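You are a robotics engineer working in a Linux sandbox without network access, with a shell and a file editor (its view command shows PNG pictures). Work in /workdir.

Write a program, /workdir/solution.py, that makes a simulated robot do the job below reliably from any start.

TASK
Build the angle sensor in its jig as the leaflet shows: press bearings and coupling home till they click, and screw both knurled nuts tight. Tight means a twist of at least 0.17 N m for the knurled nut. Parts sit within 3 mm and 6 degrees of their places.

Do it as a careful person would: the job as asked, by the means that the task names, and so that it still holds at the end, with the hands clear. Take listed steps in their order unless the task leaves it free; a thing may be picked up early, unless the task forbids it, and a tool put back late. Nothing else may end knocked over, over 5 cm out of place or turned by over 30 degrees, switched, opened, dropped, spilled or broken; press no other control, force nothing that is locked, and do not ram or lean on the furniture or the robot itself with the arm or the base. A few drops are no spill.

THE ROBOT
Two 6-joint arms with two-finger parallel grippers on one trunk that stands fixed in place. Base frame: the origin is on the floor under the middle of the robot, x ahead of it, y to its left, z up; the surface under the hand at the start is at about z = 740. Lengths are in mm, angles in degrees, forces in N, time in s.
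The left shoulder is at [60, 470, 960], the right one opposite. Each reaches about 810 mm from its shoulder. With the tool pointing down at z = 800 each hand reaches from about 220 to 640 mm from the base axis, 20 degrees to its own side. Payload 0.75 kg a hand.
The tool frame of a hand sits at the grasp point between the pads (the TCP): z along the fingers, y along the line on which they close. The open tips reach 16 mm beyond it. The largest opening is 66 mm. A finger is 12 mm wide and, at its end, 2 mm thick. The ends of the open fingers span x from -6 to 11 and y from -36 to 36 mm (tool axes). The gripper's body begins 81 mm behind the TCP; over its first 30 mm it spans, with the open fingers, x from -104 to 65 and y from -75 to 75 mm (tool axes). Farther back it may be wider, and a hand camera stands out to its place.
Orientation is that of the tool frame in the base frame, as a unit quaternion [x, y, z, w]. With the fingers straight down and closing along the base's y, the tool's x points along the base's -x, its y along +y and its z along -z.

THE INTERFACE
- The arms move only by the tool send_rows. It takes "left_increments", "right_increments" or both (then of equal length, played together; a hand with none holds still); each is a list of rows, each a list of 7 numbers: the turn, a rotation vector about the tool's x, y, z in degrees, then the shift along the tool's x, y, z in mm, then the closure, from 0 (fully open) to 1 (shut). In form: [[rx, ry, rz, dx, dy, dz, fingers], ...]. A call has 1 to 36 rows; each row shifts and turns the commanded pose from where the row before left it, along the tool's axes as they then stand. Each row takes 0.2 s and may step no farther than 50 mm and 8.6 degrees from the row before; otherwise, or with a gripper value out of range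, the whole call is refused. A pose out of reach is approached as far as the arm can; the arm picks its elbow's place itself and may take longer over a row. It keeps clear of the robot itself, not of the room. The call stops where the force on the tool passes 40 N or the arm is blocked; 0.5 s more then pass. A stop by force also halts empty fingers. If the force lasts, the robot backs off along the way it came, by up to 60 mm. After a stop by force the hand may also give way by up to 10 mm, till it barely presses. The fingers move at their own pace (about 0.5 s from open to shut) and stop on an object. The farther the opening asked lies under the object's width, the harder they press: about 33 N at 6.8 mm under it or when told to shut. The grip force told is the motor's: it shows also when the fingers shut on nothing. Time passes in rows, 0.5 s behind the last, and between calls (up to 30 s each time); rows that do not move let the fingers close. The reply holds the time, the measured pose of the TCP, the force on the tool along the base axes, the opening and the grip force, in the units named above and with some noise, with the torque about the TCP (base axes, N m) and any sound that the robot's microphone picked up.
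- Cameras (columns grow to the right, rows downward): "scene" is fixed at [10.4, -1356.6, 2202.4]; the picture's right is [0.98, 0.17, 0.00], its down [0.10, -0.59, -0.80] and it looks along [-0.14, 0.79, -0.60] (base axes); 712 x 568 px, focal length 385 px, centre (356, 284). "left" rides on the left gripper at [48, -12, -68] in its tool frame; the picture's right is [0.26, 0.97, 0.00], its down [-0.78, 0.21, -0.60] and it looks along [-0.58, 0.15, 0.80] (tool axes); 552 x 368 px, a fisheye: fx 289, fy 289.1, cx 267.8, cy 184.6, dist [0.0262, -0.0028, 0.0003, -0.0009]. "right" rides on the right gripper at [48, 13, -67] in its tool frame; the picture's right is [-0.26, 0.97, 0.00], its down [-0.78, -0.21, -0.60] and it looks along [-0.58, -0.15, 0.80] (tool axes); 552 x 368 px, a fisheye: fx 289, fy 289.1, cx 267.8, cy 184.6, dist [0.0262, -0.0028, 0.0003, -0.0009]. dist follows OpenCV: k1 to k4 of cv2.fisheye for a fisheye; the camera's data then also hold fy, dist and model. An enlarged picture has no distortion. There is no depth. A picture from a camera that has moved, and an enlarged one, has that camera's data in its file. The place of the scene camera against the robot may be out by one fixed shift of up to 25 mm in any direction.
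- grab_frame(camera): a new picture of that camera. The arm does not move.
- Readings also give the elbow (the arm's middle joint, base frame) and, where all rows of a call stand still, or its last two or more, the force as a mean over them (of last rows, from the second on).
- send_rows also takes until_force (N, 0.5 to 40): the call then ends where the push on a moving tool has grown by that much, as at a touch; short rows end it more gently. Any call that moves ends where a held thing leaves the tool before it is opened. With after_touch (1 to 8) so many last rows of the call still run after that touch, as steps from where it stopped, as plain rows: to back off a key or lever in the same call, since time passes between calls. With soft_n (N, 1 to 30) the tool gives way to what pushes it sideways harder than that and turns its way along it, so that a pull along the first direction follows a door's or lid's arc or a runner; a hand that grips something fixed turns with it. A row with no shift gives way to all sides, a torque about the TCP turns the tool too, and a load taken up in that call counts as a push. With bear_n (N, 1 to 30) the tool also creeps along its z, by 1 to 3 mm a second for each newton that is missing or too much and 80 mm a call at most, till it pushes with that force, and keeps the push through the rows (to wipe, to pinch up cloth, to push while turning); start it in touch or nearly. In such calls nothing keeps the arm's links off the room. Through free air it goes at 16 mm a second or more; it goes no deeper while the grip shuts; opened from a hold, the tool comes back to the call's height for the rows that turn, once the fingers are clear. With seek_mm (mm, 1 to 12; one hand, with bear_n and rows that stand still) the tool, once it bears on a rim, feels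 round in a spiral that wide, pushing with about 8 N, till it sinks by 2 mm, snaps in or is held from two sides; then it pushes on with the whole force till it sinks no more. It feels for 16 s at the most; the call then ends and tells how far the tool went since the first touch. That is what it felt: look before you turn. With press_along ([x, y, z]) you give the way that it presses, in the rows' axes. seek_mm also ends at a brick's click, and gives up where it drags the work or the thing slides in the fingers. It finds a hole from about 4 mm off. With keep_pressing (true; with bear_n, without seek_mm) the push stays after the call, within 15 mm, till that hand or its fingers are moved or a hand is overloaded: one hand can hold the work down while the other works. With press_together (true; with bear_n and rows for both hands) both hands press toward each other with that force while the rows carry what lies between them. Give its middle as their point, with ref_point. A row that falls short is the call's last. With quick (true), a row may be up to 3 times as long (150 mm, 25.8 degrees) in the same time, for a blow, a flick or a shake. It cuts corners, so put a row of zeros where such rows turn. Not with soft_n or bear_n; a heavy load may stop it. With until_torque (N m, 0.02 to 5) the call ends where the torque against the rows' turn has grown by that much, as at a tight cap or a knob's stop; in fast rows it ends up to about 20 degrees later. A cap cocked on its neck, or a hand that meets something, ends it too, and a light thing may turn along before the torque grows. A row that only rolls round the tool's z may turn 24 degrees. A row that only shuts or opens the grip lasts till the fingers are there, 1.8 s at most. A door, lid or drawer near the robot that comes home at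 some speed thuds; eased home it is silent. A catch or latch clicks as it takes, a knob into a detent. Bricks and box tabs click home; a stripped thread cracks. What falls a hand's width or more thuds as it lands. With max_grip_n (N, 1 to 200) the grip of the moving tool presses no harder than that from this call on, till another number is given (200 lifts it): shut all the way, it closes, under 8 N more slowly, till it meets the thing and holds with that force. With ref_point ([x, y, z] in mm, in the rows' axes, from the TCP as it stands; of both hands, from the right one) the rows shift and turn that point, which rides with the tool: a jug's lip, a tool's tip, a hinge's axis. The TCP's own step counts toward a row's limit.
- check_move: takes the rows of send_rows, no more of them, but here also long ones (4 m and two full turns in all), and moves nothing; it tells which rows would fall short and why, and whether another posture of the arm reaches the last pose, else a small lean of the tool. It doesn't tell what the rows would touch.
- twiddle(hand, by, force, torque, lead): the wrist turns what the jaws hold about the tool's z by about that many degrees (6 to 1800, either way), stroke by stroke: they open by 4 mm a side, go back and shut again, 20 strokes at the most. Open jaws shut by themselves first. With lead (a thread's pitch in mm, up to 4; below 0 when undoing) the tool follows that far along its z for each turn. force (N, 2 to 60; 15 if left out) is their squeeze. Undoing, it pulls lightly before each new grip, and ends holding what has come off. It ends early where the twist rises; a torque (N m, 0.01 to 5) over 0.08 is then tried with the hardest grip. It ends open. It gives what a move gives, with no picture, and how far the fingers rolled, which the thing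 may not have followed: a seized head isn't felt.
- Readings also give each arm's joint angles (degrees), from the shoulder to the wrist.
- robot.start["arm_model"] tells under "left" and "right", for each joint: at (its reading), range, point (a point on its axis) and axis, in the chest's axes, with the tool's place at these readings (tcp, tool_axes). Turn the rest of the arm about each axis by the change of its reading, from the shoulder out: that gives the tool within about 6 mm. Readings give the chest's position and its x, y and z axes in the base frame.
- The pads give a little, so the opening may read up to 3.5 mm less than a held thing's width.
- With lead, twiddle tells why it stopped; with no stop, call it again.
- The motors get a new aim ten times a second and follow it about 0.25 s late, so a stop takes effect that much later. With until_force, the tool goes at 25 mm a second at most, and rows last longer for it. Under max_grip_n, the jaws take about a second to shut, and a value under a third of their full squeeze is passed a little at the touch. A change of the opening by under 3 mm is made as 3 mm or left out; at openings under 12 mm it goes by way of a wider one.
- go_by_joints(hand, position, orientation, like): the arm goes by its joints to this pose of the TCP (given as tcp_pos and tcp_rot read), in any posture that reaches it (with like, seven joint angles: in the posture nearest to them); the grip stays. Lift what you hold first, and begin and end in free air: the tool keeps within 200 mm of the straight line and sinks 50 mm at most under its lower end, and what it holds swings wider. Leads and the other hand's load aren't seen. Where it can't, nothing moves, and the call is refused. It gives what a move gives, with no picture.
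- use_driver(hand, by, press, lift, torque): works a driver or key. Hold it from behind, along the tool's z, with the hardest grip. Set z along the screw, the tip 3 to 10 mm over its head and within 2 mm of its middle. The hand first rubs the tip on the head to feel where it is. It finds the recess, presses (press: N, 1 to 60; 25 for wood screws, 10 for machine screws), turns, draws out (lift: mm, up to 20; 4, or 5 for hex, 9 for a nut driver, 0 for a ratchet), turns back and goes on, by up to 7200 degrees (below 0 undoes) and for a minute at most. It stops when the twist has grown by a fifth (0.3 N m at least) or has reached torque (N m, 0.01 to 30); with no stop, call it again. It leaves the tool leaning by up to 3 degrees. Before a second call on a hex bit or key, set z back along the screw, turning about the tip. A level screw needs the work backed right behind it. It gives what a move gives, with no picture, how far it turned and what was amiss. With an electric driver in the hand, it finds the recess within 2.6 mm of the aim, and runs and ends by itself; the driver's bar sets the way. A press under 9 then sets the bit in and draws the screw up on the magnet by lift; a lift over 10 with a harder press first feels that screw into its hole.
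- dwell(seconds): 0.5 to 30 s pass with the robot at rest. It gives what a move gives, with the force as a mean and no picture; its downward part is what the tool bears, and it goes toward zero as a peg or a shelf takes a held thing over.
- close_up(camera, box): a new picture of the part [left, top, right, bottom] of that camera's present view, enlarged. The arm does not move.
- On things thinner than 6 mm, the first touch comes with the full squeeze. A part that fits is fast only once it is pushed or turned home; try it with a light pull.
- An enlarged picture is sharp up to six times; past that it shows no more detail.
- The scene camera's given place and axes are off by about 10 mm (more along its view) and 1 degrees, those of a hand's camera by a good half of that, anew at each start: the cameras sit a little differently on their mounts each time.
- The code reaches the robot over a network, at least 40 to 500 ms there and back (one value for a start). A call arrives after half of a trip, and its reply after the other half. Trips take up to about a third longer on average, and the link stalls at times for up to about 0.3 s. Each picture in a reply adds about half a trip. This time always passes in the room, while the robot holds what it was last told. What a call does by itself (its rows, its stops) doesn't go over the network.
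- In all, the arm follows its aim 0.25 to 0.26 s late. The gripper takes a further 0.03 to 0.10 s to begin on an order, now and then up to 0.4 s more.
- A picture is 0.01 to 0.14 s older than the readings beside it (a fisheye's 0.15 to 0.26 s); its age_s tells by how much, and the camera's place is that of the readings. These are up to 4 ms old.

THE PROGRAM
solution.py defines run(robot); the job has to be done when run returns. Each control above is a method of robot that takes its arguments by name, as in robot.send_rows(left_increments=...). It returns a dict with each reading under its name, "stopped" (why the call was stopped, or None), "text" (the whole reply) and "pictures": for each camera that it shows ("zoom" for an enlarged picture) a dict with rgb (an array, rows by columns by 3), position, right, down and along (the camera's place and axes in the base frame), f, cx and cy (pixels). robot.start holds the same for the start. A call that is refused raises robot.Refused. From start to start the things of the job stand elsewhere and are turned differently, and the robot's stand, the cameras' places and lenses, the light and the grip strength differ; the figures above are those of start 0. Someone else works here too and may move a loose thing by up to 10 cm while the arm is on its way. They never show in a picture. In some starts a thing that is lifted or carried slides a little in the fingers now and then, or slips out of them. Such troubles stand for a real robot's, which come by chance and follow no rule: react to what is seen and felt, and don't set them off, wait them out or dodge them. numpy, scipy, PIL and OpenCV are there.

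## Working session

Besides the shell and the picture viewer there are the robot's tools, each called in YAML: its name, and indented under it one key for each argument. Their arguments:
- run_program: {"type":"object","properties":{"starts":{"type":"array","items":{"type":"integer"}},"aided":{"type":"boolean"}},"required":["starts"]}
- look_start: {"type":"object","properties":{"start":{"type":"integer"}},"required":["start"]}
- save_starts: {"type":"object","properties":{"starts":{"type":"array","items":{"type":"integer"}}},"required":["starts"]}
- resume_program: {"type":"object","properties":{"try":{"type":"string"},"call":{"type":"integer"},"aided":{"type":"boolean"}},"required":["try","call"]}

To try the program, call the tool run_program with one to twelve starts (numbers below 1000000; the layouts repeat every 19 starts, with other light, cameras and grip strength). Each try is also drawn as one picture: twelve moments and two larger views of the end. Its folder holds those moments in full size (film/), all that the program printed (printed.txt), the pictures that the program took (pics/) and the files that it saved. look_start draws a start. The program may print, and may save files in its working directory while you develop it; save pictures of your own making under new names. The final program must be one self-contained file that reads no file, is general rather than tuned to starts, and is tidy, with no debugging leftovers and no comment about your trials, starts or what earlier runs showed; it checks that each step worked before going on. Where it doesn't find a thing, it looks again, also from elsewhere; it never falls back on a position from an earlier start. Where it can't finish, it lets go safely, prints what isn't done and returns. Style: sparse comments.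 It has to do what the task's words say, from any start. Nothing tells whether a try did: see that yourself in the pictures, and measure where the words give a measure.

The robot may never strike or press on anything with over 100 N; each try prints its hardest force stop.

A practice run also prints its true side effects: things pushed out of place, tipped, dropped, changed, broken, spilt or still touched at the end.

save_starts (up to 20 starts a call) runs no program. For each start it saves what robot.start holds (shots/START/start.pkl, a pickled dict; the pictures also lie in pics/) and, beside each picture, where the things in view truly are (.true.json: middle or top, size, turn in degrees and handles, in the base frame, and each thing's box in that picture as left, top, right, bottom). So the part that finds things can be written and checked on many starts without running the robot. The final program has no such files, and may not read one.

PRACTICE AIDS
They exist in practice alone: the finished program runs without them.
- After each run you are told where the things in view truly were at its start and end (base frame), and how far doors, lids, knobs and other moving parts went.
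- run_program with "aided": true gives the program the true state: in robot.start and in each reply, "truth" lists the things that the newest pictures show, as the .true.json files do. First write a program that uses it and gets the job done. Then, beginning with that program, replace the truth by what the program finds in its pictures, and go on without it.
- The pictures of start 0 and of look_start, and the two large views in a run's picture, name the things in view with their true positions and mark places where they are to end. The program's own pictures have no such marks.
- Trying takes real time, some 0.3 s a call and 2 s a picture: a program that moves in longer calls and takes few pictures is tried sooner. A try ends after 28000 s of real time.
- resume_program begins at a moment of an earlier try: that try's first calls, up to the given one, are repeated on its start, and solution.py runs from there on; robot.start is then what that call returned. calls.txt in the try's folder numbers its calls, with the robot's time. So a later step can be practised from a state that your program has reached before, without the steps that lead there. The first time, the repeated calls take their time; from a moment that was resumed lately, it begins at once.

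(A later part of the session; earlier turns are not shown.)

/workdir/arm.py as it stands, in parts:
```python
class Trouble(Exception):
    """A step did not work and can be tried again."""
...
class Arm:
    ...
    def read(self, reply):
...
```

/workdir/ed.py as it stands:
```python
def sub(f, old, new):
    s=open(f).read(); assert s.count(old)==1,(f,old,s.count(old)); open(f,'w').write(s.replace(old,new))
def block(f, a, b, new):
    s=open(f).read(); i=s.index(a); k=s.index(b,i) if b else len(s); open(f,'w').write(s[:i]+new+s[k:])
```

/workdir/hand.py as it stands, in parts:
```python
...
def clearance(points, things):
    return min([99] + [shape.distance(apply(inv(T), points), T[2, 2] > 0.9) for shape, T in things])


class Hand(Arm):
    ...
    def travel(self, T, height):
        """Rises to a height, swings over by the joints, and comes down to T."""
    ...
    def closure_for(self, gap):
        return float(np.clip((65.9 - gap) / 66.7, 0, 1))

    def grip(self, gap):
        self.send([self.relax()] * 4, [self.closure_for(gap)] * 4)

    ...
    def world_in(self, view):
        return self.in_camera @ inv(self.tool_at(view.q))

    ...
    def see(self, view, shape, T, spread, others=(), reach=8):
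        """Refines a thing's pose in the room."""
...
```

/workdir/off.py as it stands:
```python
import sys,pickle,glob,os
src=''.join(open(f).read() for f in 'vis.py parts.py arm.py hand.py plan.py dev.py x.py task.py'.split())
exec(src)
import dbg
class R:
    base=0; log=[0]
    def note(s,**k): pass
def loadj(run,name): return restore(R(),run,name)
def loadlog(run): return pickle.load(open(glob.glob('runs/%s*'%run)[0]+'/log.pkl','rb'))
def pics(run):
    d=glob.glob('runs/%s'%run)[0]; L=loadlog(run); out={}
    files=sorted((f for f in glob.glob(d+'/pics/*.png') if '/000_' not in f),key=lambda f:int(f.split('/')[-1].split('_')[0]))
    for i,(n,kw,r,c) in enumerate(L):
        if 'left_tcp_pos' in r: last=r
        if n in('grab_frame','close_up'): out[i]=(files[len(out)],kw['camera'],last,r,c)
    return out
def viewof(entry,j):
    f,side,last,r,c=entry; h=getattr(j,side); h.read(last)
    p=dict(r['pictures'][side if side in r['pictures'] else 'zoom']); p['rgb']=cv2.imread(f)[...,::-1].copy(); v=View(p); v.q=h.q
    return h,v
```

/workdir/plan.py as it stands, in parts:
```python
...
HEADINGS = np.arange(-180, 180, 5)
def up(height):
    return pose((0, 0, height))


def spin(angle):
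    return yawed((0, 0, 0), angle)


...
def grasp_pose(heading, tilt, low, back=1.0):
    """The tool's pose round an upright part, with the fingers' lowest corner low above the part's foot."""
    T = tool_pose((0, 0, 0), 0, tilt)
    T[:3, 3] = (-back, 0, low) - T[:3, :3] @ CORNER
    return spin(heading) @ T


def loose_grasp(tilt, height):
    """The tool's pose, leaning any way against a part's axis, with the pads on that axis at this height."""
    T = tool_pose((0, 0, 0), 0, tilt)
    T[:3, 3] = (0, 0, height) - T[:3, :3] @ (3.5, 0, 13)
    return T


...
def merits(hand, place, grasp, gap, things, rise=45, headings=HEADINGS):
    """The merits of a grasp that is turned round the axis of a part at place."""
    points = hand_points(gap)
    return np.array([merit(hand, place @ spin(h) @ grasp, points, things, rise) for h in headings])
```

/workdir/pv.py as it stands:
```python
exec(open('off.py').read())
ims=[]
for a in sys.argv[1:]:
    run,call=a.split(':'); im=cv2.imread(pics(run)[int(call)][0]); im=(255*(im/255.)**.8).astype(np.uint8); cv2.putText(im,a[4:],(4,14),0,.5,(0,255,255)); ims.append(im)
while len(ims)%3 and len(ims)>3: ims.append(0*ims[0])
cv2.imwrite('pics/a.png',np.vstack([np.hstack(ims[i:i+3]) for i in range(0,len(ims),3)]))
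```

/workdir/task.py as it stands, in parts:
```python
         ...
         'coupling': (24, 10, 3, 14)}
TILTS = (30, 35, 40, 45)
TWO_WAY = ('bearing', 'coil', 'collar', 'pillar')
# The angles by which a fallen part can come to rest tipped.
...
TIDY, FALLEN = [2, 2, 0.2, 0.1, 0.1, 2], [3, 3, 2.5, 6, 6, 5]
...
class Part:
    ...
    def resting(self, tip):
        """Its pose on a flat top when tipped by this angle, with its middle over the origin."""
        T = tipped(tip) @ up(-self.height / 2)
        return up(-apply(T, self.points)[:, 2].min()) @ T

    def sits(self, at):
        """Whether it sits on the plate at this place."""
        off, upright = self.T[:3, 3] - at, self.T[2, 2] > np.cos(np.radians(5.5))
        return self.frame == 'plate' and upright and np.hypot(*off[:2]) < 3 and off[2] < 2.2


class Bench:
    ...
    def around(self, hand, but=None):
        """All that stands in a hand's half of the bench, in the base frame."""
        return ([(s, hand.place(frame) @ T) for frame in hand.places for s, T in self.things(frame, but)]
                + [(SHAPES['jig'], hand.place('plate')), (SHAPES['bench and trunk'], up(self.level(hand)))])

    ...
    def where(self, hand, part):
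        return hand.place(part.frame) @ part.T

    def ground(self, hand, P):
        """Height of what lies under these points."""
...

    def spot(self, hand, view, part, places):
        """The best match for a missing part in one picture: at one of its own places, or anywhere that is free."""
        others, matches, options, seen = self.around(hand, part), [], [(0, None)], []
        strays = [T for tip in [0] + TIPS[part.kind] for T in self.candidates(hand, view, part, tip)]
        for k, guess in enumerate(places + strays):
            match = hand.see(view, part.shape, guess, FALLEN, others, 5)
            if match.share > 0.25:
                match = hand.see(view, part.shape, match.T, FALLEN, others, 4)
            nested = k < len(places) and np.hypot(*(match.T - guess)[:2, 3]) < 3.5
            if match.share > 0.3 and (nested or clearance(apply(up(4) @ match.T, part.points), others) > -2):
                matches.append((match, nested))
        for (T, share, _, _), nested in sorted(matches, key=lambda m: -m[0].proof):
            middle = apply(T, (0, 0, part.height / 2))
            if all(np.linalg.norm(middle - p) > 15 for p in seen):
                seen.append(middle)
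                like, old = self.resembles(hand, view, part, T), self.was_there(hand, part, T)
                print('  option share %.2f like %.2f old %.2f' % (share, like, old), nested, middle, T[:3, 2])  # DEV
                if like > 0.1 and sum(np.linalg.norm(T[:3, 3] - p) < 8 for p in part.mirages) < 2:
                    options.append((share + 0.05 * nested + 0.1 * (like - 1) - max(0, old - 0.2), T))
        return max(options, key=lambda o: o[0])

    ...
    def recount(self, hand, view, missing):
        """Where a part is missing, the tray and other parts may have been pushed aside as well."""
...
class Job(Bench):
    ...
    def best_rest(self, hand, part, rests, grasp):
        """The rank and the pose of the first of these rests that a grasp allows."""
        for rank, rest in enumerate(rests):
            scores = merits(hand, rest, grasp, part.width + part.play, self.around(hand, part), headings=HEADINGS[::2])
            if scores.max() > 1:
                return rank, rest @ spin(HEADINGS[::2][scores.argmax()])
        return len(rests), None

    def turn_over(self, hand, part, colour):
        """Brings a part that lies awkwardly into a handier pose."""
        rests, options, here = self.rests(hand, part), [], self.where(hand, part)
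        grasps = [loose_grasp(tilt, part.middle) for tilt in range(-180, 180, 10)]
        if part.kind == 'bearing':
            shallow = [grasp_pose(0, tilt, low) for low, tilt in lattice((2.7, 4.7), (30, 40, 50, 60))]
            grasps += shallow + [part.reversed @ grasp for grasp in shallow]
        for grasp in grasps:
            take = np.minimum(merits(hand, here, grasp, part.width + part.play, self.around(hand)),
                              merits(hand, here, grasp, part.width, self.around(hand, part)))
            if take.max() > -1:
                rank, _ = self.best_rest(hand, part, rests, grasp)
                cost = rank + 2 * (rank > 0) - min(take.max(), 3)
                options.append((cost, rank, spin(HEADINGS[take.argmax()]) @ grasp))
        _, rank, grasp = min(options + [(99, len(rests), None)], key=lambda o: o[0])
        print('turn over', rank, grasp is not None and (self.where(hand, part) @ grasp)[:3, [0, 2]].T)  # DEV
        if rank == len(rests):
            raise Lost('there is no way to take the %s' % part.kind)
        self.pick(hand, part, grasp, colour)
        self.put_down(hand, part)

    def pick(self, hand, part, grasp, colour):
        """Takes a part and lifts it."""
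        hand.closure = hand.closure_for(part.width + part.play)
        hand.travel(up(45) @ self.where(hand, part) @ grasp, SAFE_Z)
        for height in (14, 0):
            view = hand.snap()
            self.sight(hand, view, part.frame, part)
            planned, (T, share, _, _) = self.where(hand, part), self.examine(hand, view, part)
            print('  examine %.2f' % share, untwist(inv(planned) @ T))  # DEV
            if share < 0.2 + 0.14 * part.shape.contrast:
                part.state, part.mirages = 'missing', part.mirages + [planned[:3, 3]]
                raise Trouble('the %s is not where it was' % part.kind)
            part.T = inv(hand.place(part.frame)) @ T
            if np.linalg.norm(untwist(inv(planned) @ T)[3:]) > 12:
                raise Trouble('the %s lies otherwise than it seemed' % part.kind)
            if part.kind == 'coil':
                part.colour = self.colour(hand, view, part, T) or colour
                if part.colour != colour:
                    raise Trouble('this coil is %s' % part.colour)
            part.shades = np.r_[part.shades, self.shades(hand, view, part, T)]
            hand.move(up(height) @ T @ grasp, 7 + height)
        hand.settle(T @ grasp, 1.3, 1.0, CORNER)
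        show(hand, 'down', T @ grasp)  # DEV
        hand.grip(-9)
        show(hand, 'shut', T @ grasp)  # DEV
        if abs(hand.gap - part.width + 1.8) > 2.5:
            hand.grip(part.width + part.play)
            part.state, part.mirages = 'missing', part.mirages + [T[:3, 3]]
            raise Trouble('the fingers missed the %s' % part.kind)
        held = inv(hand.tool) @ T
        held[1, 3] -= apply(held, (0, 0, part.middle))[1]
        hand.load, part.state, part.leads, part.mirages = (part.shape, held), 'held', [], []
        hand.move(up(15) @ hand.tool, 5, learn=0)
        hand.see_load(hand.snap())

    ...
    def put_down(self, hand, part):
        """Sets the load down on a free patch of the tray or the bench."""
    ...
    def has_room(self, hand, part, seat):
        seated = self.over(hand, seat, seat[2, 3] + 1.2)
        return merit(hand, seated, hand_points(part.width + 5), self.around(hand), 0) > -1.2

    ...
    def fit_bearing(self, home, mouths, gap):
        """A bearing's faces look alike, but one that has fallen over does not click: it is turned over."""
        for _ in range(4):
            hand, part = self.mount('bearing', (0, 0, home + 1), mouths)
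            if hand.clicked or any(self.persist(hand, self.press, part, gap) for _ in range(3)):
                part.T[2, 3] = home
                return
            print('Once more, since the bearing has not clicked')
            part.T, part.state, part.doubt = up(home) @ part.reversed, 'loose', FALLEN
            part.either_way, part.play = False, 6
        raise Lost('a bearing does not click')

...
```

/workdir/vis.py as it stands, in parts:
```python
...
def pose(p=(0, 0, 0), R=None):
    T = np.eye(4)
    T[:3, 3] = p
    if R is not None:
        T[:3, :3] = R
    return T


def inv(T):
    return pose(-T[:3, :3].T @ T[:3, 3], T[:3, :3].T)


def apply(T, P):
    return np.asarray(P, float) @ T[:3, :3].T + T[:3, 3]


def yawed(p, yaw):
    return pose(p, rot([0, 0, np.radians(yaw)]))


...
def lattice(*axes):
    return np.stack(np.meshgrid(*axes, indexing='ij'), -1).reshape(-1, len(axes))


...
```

View /workdir/pics/a.png

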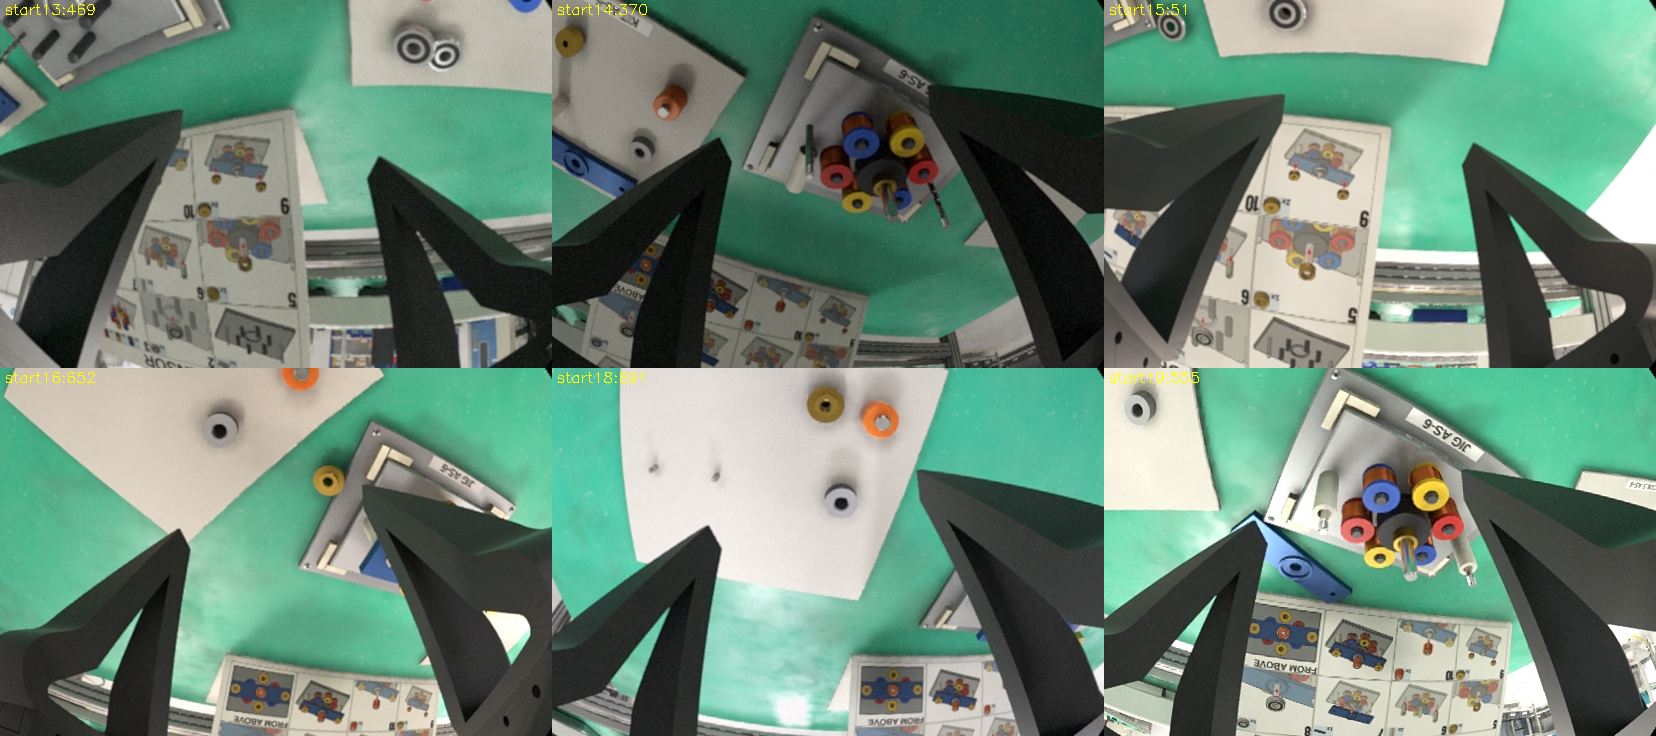

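```bash
cd /workdir && awk '/SABOTAGE/{p=1} p' runs/051_start13/out.txt | grep -v 'sight' | cut -c1-170 | head -48; echo; awk '/SABOTAGE/{p=1} p' runs/051_start15/out.txt | cut -c1-170 | head -24; python3 pv.py $(grep '^found' runs/051_start13/out.txt | head -5 | awk '{print "051_start13:"$NF}') 051_start15:48
```

```text
SABOTAGE bearing 7 [640.35 203.79 885.  ]
Once more, since sabotage
TROUBLE [('bearing', 'missing')] 90.1 [619.12 141.24 886.37] 0.0 [('bearing bridge', [590.0, -267.0, 752.0], 0, -86.0), ('ball bearing', [649.0, 226.0, 755.0], 20, -91.0)
CHECKPOINT t43 call 43
  option share 0.46 like 1.00 old 0.05 False [650.54 222.93 762.19] [-0.34  0.94 -0.03]
found bearing 0.45559600514820753 (array([652.05, 218.69, 762.34]), array([-0.34,  0.94, -0.03])) 47
  option share 0.38 like 1.00 old 0.06 False [648.36 225.11 761.25] [-0.88  0.47  0.06]
  option share 0.43 like 0.97 old 0.21 False [557.16  31.98 775.26] [ 0.97  0.24 -0.03]
  option share 0.38 like 1.00 old 0.11 False [733.88  23.45 755.75] [0.67 0.74 0.01]
found bearing 0.41654677240106264 (array([552.8 ,  30.88, 775.38]), array([ 0.97,  0.24, -0.03])) 50
  option share 0.45 like 1.00 old 0.08 False [648.58 226.3  761.64] [ 1.   -0.04 -0.02]
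  option share 0.40 like 1.00 old 0.31 False [520.57  35.49 774.65] [0.98 0.17 0.01]
found bearing 0.4513382876274914 (array([644.09, 226.49, 761.71]), array([ 1.  , -0.04, -0.02])) 53
  option share 0.38 like 1.00 old 0.05 False [648.3  224.58 761.93] [-0.7   0.7   0.08]
found bearing 0.3752469197326061 (array([651.47, 221.41, 761.56]), array([-0.7 ,  0.7 ,  0.08])) 56
  option share 0.36 like 1.00 old 0.04 False [650.78 225.42 760.66] [-0.4   0.92 -0.07]
found bearing 0.3601169232306619 (array([652.57, 221.3 , 760.96]), array([-0.4 ,  0.92, -0.07])) 59
  option share 0.37 like 0.99 old 0.06 False [648.1  224.69 761.6 ] [-0.88  0.46  0.07]
  option share 0.43 like 0.91 old 0.23 False [557.53  31.62 775.54] [0.96 0.28 0.01]
found bearing 0.38530764349857716 (array([553.21,  30.35, 775.52]), array([0.96, 0.28, 0.01])) 62
  option share 0.37 like 0.99 old 0.08 False [648.02 225.69 761.82] [-0.98  0.17  0.14]
  option share 0.31 like 1.00 old 0.18 False [750.21  77.62 755.55] [0.65 0.76 0.06]
found bearing 0.367806619689264 (array([652.41, 224.95, 761.19]), array([-0.98,  0.17,  0.14])) 65
  option share 0.38 like 1.00 old 0.05 False [647.64 224.17 762.24] [-0.75  0.66  0.06]
found bearing 0.38117141444798275 (array([651.02, 221.21, 761.97]), array([-0.75,  0.66,  0.06])) 68
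plan bearing -2.36 [651.02 221.21 761.97] [ 0.54 -0.39 -0.75]
turn over 0 [[ 0.61 -0.53  0.59]
 [ 0.45 -0.39 -0.8 ]]
  examine 0.15 [ 2.96 -5.88  0.2  -0.81 -4.5  -0.06]
Once more, since the bearing is not where it was
TROUBLE [('bearing', 'missing')] 234.5 [635.53 237.13 812.83] 43.9 [('bearing bridge', [590.0, -267.0, 752.0], 0, -86.0), ('ball bearing', [649.0, 226.0, 755.0], 20, -91.
CHECKPOINT t72 call 72
  option share 0.37 like 1.00 old 0.05 True [647.9  225.01 762.3 ] [-0.76  0.64  0.11]
  option share 0.30 like 1.00 old 0.07 False [748.64  76.96 755.18] [0.65 0.76 0.02]
found bearing 0.41812217763124876 (array([651.34, 222.14, 761.81]), array([-0.76,  0.64,  0.11])) 76
  option share 0.37 like 1.00 old 0.05 True [648.21 224.8  762.3 ] [-0.74  0.67  0.07]
found bearing 0.41816374061011985 (array([651.54, 221.79, 762.  ]), array([-0.74,  0.67,  0.07])) 79
plan bearing -2.00 [651.54 221.79 762.  ] [ 0.46 -0.57 -0.68]
turn over 0 [[ 0.6  -0.54  0.59]
 [ 0.44 -0.4  -0.81]]
  examine 0.14 [ 0.27  0.46  4.69 -1.23  1.   -0.03]
Once more, since the bearing is not where it was
TROUBLE [('bearing', 'missing')] 296.6 [638.17 235.48 815.88] 43.9 [('bearing bridge', [590.0, -267.0, 752.0], 0, -86.0), ('ball bearing', [649.0, 226.0, 755.0], 20, -91.
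CHECKPOINT t83 call 83
  option share 0.38 like 1.00 old 0.05 True [647.68 224.58 762.58] [-0.74  0.66  0.12]
  option share 0.31 like 1.00 old 0.09 False [749.73  75.19 755.59] [0.65 0.76 0.01]
found bearing 0.30866611321490145 (array([746.79,  71.78, 755.53]), array([0.65, 0.76, 0.01])) 87
  option share 0.42 like 1.00 old 0.10 False [744.72 118.13 755.77] [ 0.11  0.99 -0.08]

SABOTAGE bearing 13 [586.06  94.51 885.  ]
Once more, since sabotage
TROUBLE [('bearing', 'missing')] 102.6 [562.34  50.95 887.51] 0.0 [('ball bearing', [620.0, 119.0, 744.0], 180, -117.0), ('ball bearing', [626.0, 227.0, 750.0], 0, -93.0)
CHECKPOINT t44 call 44
  sight coil tray share 0.79 odd 0.4 [-0.18  0.26 -0.    0.04 -0.02 -0.09] [0.12 0.1  0.24 0.11 0.12 0.09]
  sight plate share 0.53 odd 0.9 [ 0.74 -0.38  0.7  -0.04  0.02  0.06] [0.86 0.55 0.55 0.19 0.2  0.18]
  option share 0.39 like 1.00 old 0.21 False [750.88 294.8  755.89] [0.13 0.99 0.  ]
  option share 0.37 like 0.75 old 0.01 False [618.96 120.06 745.23] [-0.01  0.01  1.  ]
found bearing 0.3874328887902275 (array([750.31, 290.34, 755.89]), array([0.13, 0.99, 0.  ])) 48
  sight coil tray share 0.70 odd 0.2 [-0.01 -0.14  0.01 -0.05 -0.01 -0.05] [0.17 0.21 0.33 0.11 0.13 0.1 ]
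  sight plate share 0.46 odd 0.1 [-0.03  0.06 -0.12  0.01  0.   -0.  ] [0.62 0.58 0.63 0.19 0.21 0.18]
  option share 0.43 like 1.00 old 0.23 False [752.01 294.81 754.71] [0.07 1.   0.01]
found bearing 0.3936493233411883 (array([751.68, 290.32, 754.64]), array([0.07, 1.  , 0.01])) 51
plan bearing -7.75 [751.68 290.32 754.64] [ 0.58 -0.81 -0.07]
turn over 14 False
LOST first bearing there is no way to take the bearing
TROUBLE [('bearing', 'loose')] 136.7 [626.08 300.04 889.72] 65.5 [('ball bearing', [620.0, 119.0, 744.0], 180, -117.0), ('ball bearing', [626.0, 227.0, 750.0], 0, -93.0)]
CHECKPOINT t52 call 52
```

View /workdir/pics/a.png

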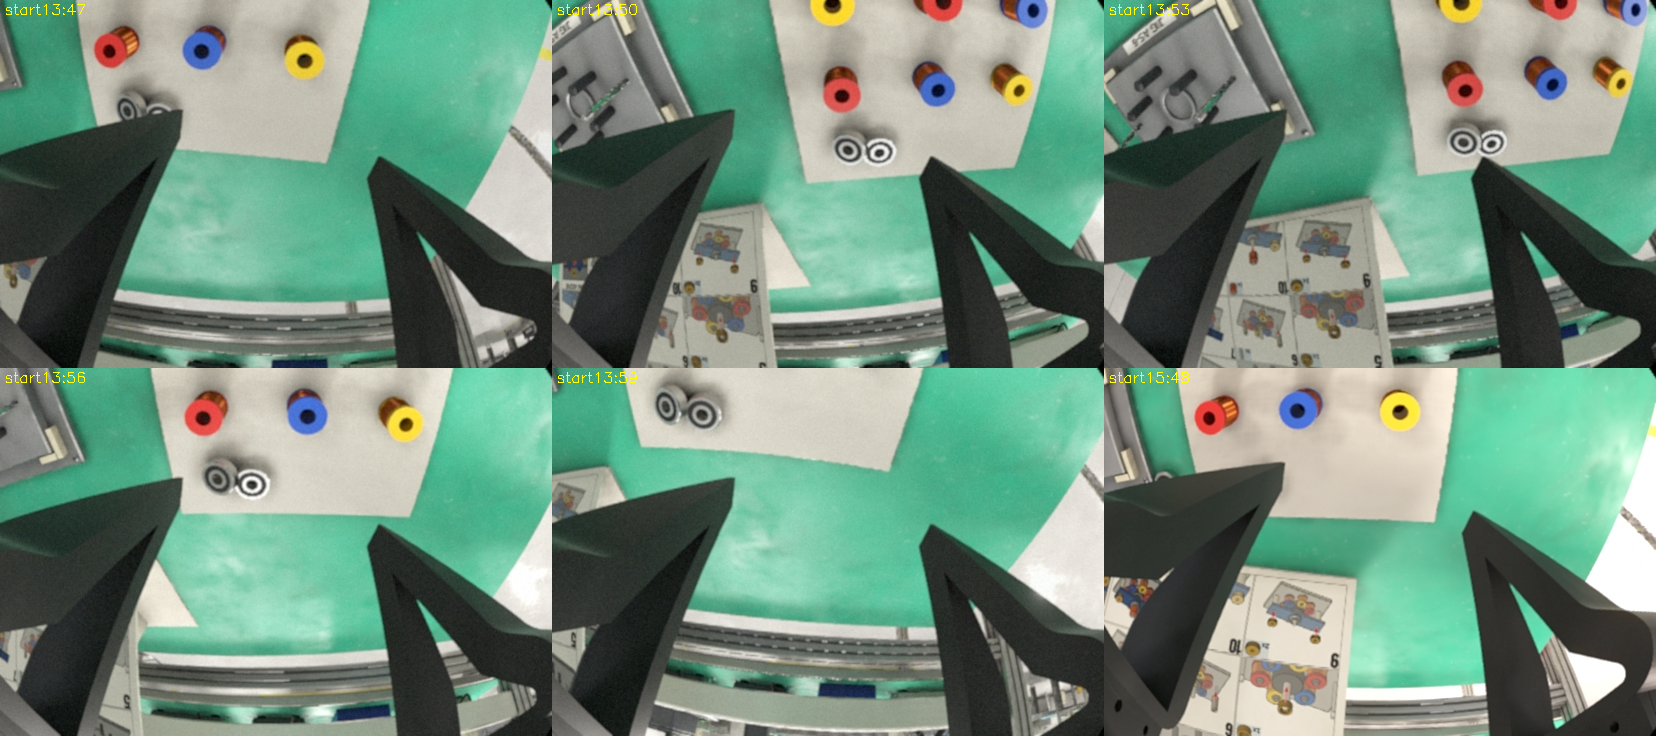

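```bash
cd /workdir && cat > q9.py <<'E'
import glob,re,numpy as np
rows=[]
for f in sorted(glob.glob('runs/051_*/out.txt')+glob.glob('runs/048_*/out.txt')+glob.glob('runs/046_*/out.txt')):
    L=open(f).read().split('\n'); opts=[]; view=0
    for i,l in enumerate(L):
        m=re.match(r'  option share (\S+) like (\S+) old (\S+) (\w+) \[(.*?)\] \[(.*?)\]',l)
        if m: opts.append((view,float(m[1]),float(m[2]),float(m[3]),m[4]=='True',np.array(m[5].split(),float)))
        if l.startswith('found'): view+=1; last=l
        if l.startswith('== MOUNT') or l.startswith('TROUBLE'): 
            if l.startswith('== MOUNT'): opts=[]
        if l.startswith('  shut') and opts and 'missed' not in L[i+1]:
            good=[o for o in opts if o[0]==view-1]
            if good:
                T=max(good,key=lambda o:o[1]+.05*o[4]+.1*o[2]-max(0,o[3]-.2))[5]
                for o in opts: rows.append((np.hypot(*(o[5]-T)[:2])<14,o[1],o[2],o[3],o[4]))
            opts=[]
A=np.array(rows,float); print(len(A),A[:,0].sum())
for free in (.2,.15,.1,.05,0):
    s=A[:,1]+.05*A[:,4]+.1*(A[:,2]-1)-np.maximum(0,A[:,3]-free); ok=A[:,2]>.1
    t,m=s[(A[:,0]==1)&ok],s[(A[:,0]==0)&ok]
    print(free,'true',np.percentile(t,[5,10,25,50]).round(2),'>.53 %.2f >.38 %.2f'%((t>.53).mean(),(t>.38).mean()),'mirage',np.percentile(m,[50,90,97,100]).round(2),'>.38',(m>.38).sum(),'of',len(m), '>.3',(m>.3).sum())
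E
python3 q9.py
```

```text
480 208.0
0.2 true [0.38 0.43 0.49 0.56] >.53 0.59 >.38 0.95 mirage [0.3  0.4  0.47 0.7 ] >.38 24 of 196 >.3 90
0.15 true [0.38 0.41 0.48 0.56] >.53 0.57 >.38 0.94 mirage [0.28 0.37 0.46 0.7 ] >.38 19 of 196 >.3 73
0.1 true [0.33 0.39 0.46 0.55] >.53 0.56 >.38 0.91 mirage [0.26 0.36 0.45 0.66] >.38 16 of 196 >.3 57
0.05 true [0.29 0.35 0.45 0.54] >.53 0.52 >.38 0.86 mirage [0.21 0.34 0.45 0.64] >.38 13 of 196 >.3 34
0 true [0.24 0.3  0.41 0.5 ] >.53 0.42 >.38 0.80 mirage [0.16 0.3  0.41 0.63] >.38 10 of 196 >.3 20
```

```bash
cd /workdir && python3 - <<'E'
from ed import *
sub('task.py',"TILTS = (30, 35, 40, 45)\n","ENDS = {'coil': [5, 21], 'rotor': [55], 'pillar': [7, 35], 'coupling': [5, 15]}\nTILTS = (30, 35, 40, 45)\n")
sub('task.py',"""    def sits(self, at):""","""    def loose_grasps(self, heights):
        grasps = [loose_grasp(tilt, height) for height, tilt in lattice(heights, range(-180, 180, 10))]
        if self.kind == 'bearing':
            shallow = [grasp_pose(0, tilt, low) for low, tilt in lattice((2.7, 4.7), (30, 40, 50, 60))]
            grasps += shallow + [self.reversed @ grasp for grasp in shallow]
        return grasps

    def lose(self, T):
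        \"\"\"It could not be taken at T, so it may only have seemed to be there.\"\"\"
        self.state, self.mirages = 'missing', self.mirages + [T[:3, 3]]

    def sits(self, at):""")
block('task.py',"    def turn_over(","        hand.travel(up(45) @","""    def turn_over(self, hand, part, colour):
        \"\"\"Brings a part that lies awkwardly into a handier pose. In a tight place it may be taken by an end.\"\"\"
        rests, options, here = self.rests(hand, part), [], self.where(hand, part)
        for play, ends in (part.play, []), (5, ENDS.get(part.kind, [])):
            for grasp in part.loose_grasps([part.middle] + ends):
                take = merits(hand, here, grasp, part.width + play, self.around(hand))
                if take.max() > -1:
                    take = np.minimum(take, merits(hand, here, grasp, part.width, self.around(hand, part)))
                if take.max() > -1:
                    rank, _ = self.best_rest(hand, part, rests, grasp)
                    cost = rank + 2 * (rank > 0) - min(take.max(), 3)
                    options.append((cost, spin(HEADINGS[take.argmax()]) @ grasp))
            if options:
                print('turn over', play, min(o[0] for o in options), (here @ min(options, key=lambda o: o[0])[1])[:3, 2])  # DEV
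                self.pick(hand, part, min(options, key=lambda o: o[0])[1], play, colour)
                return self.put_down(hand, part)
        part.lose(here)
        raise Trouble('there is no way to take the %s' % part.kind)

    def pick(self, hand, part, grasp, play, colour):
        \"\"\"Takes a part and lifts it.\"\"\"
        hand.closure = hand.closure_for(part.width + play)
""")
sub('task.py',"                part.state, part.mirages = 'missing', part.mirages + [planned[:3, 3]]\n","                part.lose(planned)\n")
sub('task.py',"""            hand.grip(part.width + part.play)
            part.state, part.mirages = 'missing', part.mirages + [T[:3, 3]]
""","""            hand.grip(part.width + play)
            part.lose(T)
""")
sub('task.py',"self.pick(hand, part, grasp, colour)","self.pick(hand, part, grasp, part.play, colour)")
sub('task.py',"""            part.T, part.state, part.doubt = up(home) @ part.reversed, 'loose', FALLEN
            part.either_way, part.play = False, 6
""","""            part.T, part.state, part.doubt, part.either_way = up(home) @ part.reversed, 'loose', FALLEN, False
""")
sub('task.py',"max(0, old - 0.2)","max(0, old - 0.15)")
sub('task.py',"""            if match.share > 0.3 and (nested or clearance(apply(up(4) @ match.T, part.points), others) > -2):
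                matches.append((match, nested))
""","""            if match.share > 0.3 and (nested or part.has_room(match.T, others)):
                matches.append((match, nested))
        for match, _ in sorted(matches, key=lambda m: -m[0].proof)[:3]:
            matches += [(leaning, False) for leaning in self.leaning(hand, view, part, match)]
""")
sub('task.py',"""    def spot(self, hand, view, part, places):""","""    def leaning(self, hand, view, part, match):
        \"\"\"Clearly better matches than a faint one, for a part that leans against something.\"\"\"
        eye, middle = inv(hand.world_in(view))[:3, 3], apply(match.T, (0, 0, part.height / 2))
        floor, others, fits = self.ground(hand, middle[None])[0], self.around(hand, part), []
        for tip in (20, 45, 70, 110, 135, 160) if match.share < 0.53 else ():
            rest = part.resting(tip)
            z = floor + apply(rest, (0, 0, part.height / 2))[2]
            x, y, _ = eye + (middle - eye) * (z - eye[2]) / (middle[2] - eye[2])
            fits += [hand.see(view, part.shape, yawed((x, y, floor), yaw) @ rest, FALLEN, others, 5)
                     for yaw in range(0, 360, 30)]
        return [f for f in fits if f.share > max(match.share + 0.1, 0.5) and part.has_room(f.T, others)]

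    def spot(self, hand, view, part, places):""")
sub('task.py',"""    def sits(self, at):""","""    def has_room(self, T, others):
        return clearance(apply(up(4) @ T, self.points), others) > -2

    def sits(self, at):""")
E
cat > q9.py <<'E'
exec(open('off.py').read())
import io,contextlib,time
def srch(run,ck,calls):
    P=pics(run); j=loadj(run,ck); part=[p for p in j.parts if p.state=='missing'][0]
    for call in calls:
        h,v=viewof(P[call],j); h.load=None; t=time.time()
        buf=io.StringIO()
        with contextlib.redirect_stdout(buf): j.recount(h,v,part); j.spot(h,v,part,[j.where(h,part)])
        print(run,call,'%.0fs'%(time.time()-t)); print('\n'.join([l for l in buf.getvalue().split('\n') if 'option' in l][:3]))
def tov(run,ck,kind):
    j=loadj(run,ck); h=j.busy; part=[p for p in j.parts if p.kind==kind and p.state=='loose' and p.doubt==FALLEN][0]
    j.pick=lambda hand,part,grasp,play,c: print('pick',(j.where(h,part)@grasp)[:3,2], apply(grasp,(3.5,0,13))) or globals().update(G=grasp)
    j.put_down=lambda h,p: print('rest',j.best_rest(h,part,j.rests(h,part),G)[0])
    t=time.time()
    try: j.turn_over(h,part,None)
    except Trouble as e: print(e)
    print(run,'%.0fs'%(time.time()-t))
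if sys.argv[1]=='a': srch('051_start13','t43',(47,50,53,56,59)); srch('051_start15','t44',(48,51))
else: tov('051_start14','t371','pillar'); tov('051_start16','t675','nut'); tov('051_start18','t692','nut'); tov('051_start19','t556','bridge')
E
(python3 q9.py a > /tmp/a.txt 2>&1 &  python3 q9.py b > /tmp/b.txt 2>&1; wait); cat /tmp/a.txt /tmp/b.txt
```

```text
051_start13 47 10s
  option share 0.46 like 1.00 old 0.05 False [650.54 222.93 762.19] [-0.34  0.94 -0.03]
051_start13 50 14s
  option share 0.38 like 1.00 old 0.06 False [648.36 225.11 761.25] [-0.88  0.47  0.06]
  option share 0.43 like 0.97 old 0.21 False [557.16  31.98 775.26] [ 0.97  0.24 -0.03]
  option share 0.38 like 1.00 old 0.11 False [733.88  23.45 755.75] [0.67 0.74 0.01]
051_start13 53 15s
  option share 0.56 like 1.00 old 0.06 False [648.13 226.28 761.17] [ 0.94 -0.05 -0.33]
  option share 0.40 like 1.00 old 0.31 False [520.57  35.49 774.65] [0.98 0.17 0.01]
051_start13 56 12s
  option share 0.38 like 1.00 old 0.05 False [648.3  224.58 761.93] [-0.7   0.7   0.08]
051_start13 59 8s
  option share 0.36 like 1.00 old 0.04 False [650.78 225.42 760.66] [-0.4   0.92 -0.07]
051_start15 48 13s
  option share 0.39 like 1.00 old 0.21 False [750.88 294.8  755.89] [0.13 0.99 0.  ]
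  option share 0.37 like 0.75 old 0.01 False [618.96 120.06 745.23] [-0.01  0.01  1.  ]
051_start15 51 8s
  option share 0.43 like 1.00 old 0.23 False [752.01 294.81 754.71] [0.07 1.   0.01]
turn over 5 2.5293472421324923 [ 0.32  0.28 -0.91]
pick [ 0.32  0.28 -0.91] [0. 0. 7.]
rest 2
051_start14 9s
turn over 14 12 [-0.    0.34 -0.94]
pick [-0.    0.34 -0.94] [0. 0. 9.]
rest 13
051_start16 15s
turn over 14 12 [-0.03 -0.04 -1.  ]
pick [-0.03 -0.04 -1.  ] [0. 0. 9.]
rest 13
051_start18 19s
there is no way to take the bridge
051_start19 1s
```

```bash
cd /workdir && ls && wc -l vis.py parts.py arm.py hand.py plan.py task.py main.py && cat q9.py
```

```text
__pycache__
aimchk.py
arm.py
c3.py
ck_t56.pkl
cp.py
cr2.py
crop.py
dbg.py
dev.py
e.py
e1.py
e2.py
e3.py
e4.py
e5.py
e6.py
e7.py
e8.py
e9.py
e_1.py
e_2.py
e_3.py
e_4.py
e_5.py
e_6.py
e_7.py
e_8.py
ec.py
ed.py
es.py
ev1.py
ev2.py
ev3.py
ev4.py
ev5.py
ev6.py
ev7.py
ev8.py
ev9.py
exlib.py
final.py
fr.py
hand.py
k1.py
k2.py
k3.py
k4.py
kin.py
lay.py
lib.py
lint.py
lw.py
main.py
mk.sh
mkset.py
mont.py
mv.py
ns.py
ns2.py
o.sh
oc.sh
off.py
old
p1.py
p2.py
parts.py
pics
plan.py
pv.py
q1.py
q2.py
q3.py
q4.py
q5.py
q6.py
q7.py
q8.py
q9.py
runs
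sh.py
shots
slips.py
smoke.py
solution.py
st.py
start0
t1.pkl
t1.py
t2.pkl
t2.py
t3.py
t9.py
task.py
vis.py
x.py
  341 vis.py
   97 parts.py
  154 arm.py
  234 hand.py
   49 plan.py
  807 task.py
   17 main.py
 1699 total
exec(open('off.py').read())
import io,contextlib,time
def srch(run,ck,calls):
    P=pics(run); j=loadj(run,ck); part=[p for p in j.parts if p.state=='missing'][0]
    for call in calls:
        h,v=viewof(P[call],j); h.load=None; t=time.time()
        buf=io.StringIO()
        with contextlib.redirect_stdout(buf): j.recount(h,v,part); j.spot(h,v,part,[j.where(h,part)])
        print(run,call,'%.0fs'%(time.time()-t)); print('\n'.join([l for l in buf.getvalue().split('\n') if 'option' in l][:3]))
def tov(run,ck,kind):
    j=loadj(run,ck); h=j.busy; part=[p for p in j.parts if p.kind==kind and p.state=='loose' and p.doubt==FALLEN][0]
    j.pick=lambda hand,part,grasp,play,c: print('pick',(j.where(h,part)@grasp)[:3,2], apply(grasp,(3.5,0,13))) or globals().update(G=grasp)
    j.put_down=lambda h,p: print('rest',j.best_rest(h,part,j.rests(h,part),G)[0])
    t=time.time()
    try: j.turn_over(h,part,None)
    except Trouble as e: print(e)
    print(run,'%.0fs'%(time.time()-t))
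if sys.argv[1]=='a': srch('051_start13','t43',(47,50,53,56,59)); srch('051_start15','t44',(48,51))
else: tov('051_start14','t371','pillar'); tov('051_start16','t675','nut'); tov('051_start18','t692','nut'); tov('051_start19','t556','bridge')
```

```bash
cd /workdir && cat parts.py
```

```text
# Heights are measured from a fixture's working face: the top of a tray or of the stator plate.
TABLE_Z, TRAY_Z, JIG_Z, PLATE_Z = 740.0, 746.0, 748.0, 760.0
HALF_SIZE = {'coil tray': (105, 110), 'kit tray': (115, 120), 'plate': (56, 78), 'jig': (78, 100), 'bridge': (20, 78)}
POLES = [(36 * np.cos(a), 36 * np.sin(a)) for a in np.radians(np.arange(0, 360, 60))]
STUDS = [(0.0, 64.0), (0.0, -64.0)]


def finger_shape(side):
    flip = np.array([1, side, 1])
    a, b = np.array([8.49, 0.11, 16]), np.array([-1.4, 0, 15.76])
    inner, outer, back = np.array([[17.32, 4.89, -30], [17.58, 22.1, -30], [-17.63, 4.45, -30]])
    apex, thick = np.array([2.2, 1.87, -1.7]), np.array([0, 1.51, 0])
    s = Shape()
    for p, q, n in ((a, b, 14), (a, inner, 50), (a + thick, a + thick + 0.8 * (outer - a - thick), 40),
                    (b, back, 50), (apex, (-7.78, 4.59, -30), 25), (apex, (7.8, 4.68, -30), 25)):
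        s.line(p * flip, q * flip, n)
    s.solid(np.array([a, b, a + thick, b + thick, inner, outer, back, back + [0, 17, 0]]) * flip)
    root = ((17.5, -36), (25, -41), (29.5, -47.6), (27, -54), (20, -58), (-27, -55), (-28, -47), (-21, -30), (16, -30))
    return s.solid(np.array([(x, y, z) for x, z in root for y in (6.5, 25)]) * flip)


FINGERS = {side: finger_shape(side) for side in (-1, 1)}


def fingers(gap):
    return [(shape, pose((0, side * gap / 2, 0))) for side, shape in FINGERS.items()]


def slab(a, b, low, chamfer):
    s = Shape().box((-a, -b, low), (a, b, -chamfer))
    s.box((chamfer - a, chamfer - b, -chamfer), (a - chamfer, b - chamfer, 0), edges=False)
    corners = [((a - chamfer) * i, (b - chamfer) * j, 0) for i, j in ((1, 1), (1, -1), (-1, -1), (-1, 1))]
    for p, q in zip(corners, corners[1:] + corners[:1]):
        s.line(p, q, 50)
    return s


def plate_shape():
    s = slab(*HALF_SIZE['plate'], -12, 1.5)
    for at in POLES:
        s.turned([(4.86, 0), (4.86, 27.7), (3.45, 30)], at)
    for at in STUDS:
        s.turned([(2.8, 0), (2.8, 57.8), (2, 59.3)], at, rims=(0, 2))
    return s.turned([(18.95, 0), (18.95, 4)]).circle(16.14, 4)


def jig_shape():
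    s = Shape().box((-78, -100, -20), (78, 100, -12), False)
    for x, y in lattice((-49, 49), (-71, 71)):
        s.box((x - 16, y - 16, -12), (x + 16, y + 16, -3), False)
    return s


def kit_tray_shape():
    s = slab(*HALF_SIZE['kit tray'], -6, 1).turned([(13, 0), (13, 10)], (5, 70), rims=(0,))
    for y in (-85, -30):
        s.turned([(2, 0), (2, 10)], (5, y), rims=())
    return s


def bearing_shape():
    s = Shape().turned([(14.3, 0), (15, 0.65), (15, 8.35), (14.3, 9)])
    for r, z in lattice((11.87, 7.85, 5.04), (0, 9)):
        s.circle(r, z)
    return s


def bridge_shape():
    s = Shape().box((-19.8, -78, 0), (19.8, 78, 8)).turned([(19, 8), (19, 12)]).circle(16.1, 12).circle(6.5, 8)
    for at in STUDS:
        s.circle(3.75, 8, at)
    return s


SHAPES = {
    'coil': Shape().turned([(12.95, 0), (12.95, 4), (12.5, 4), (12.5, 22), (12.95, 22), (12.95, 26)],
                           rims=(0, 1, 4, 5)).circle(5.33, 26).circle(5.33, 0),
    'bearing': bearing_shape(),
    'nut': Shape().turned([(7.45, 0), (7.45, 4), (12.6, 4), (12.6, 14)]).circle(3.2, 14).circle(4.2, 0),
    'collar': Shape().turned([(9, 0), (9, 10)]).circle(6.05, 10).circle(6.05, 0),
    'pillar': Shape(0.3).turned([(8, 0), (8, 42)]).circle(4.5, 42).circle(3.4, 40.8).circle(4.5, 0),
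    'coupling': Shape().turned([(12, 0), (12, 19), (11, 20), (5, 20), (5, 25), (4, 26)]),
    'rotor': Shape().turned([(4.85, 0), (4.85, 10), (20.55, 10), (20.55, 28), (19.55, 29), (4.85, 29), (4.85, 68.5),
                             (3.8, 70)], rims=(2, 3, 4, 5, 6, 7)),
    'bridge': bridge_shape(),
    'plate': plate_shape(),
    'coil tray': slab(*HALF_SIZE['coil tray'], -6, 1),
    'kit tray': kit_tray_shape(),
    'jig': jig_shape(),
    'bench and trunk': Shape().box((-999, -999, -50), (999, 999, 0), False).box((0, -600, 0), (170, 600, 200), False),
}
TRAYS = {
    'coil tray': [('coil', (x, y, 0)) for x in (-58, 4) for y in (-68, 0, 68)]
    + [('bearing', (68, y, 0)) for y in (-40, 40)],
    'kit tray': [('nut', (-65, -88, 0)), ('nut', (-65, -32, 0)), ('collar', (-65, 20, 0)), ('coupling', (-65, 78, 0)),
                 ('pillar', (5, -85, 0)), ('pillar', (5, -30, 0)), ('rotor', (5, 70, 3)), ('bridge', (75, 0, 0))],
}
```

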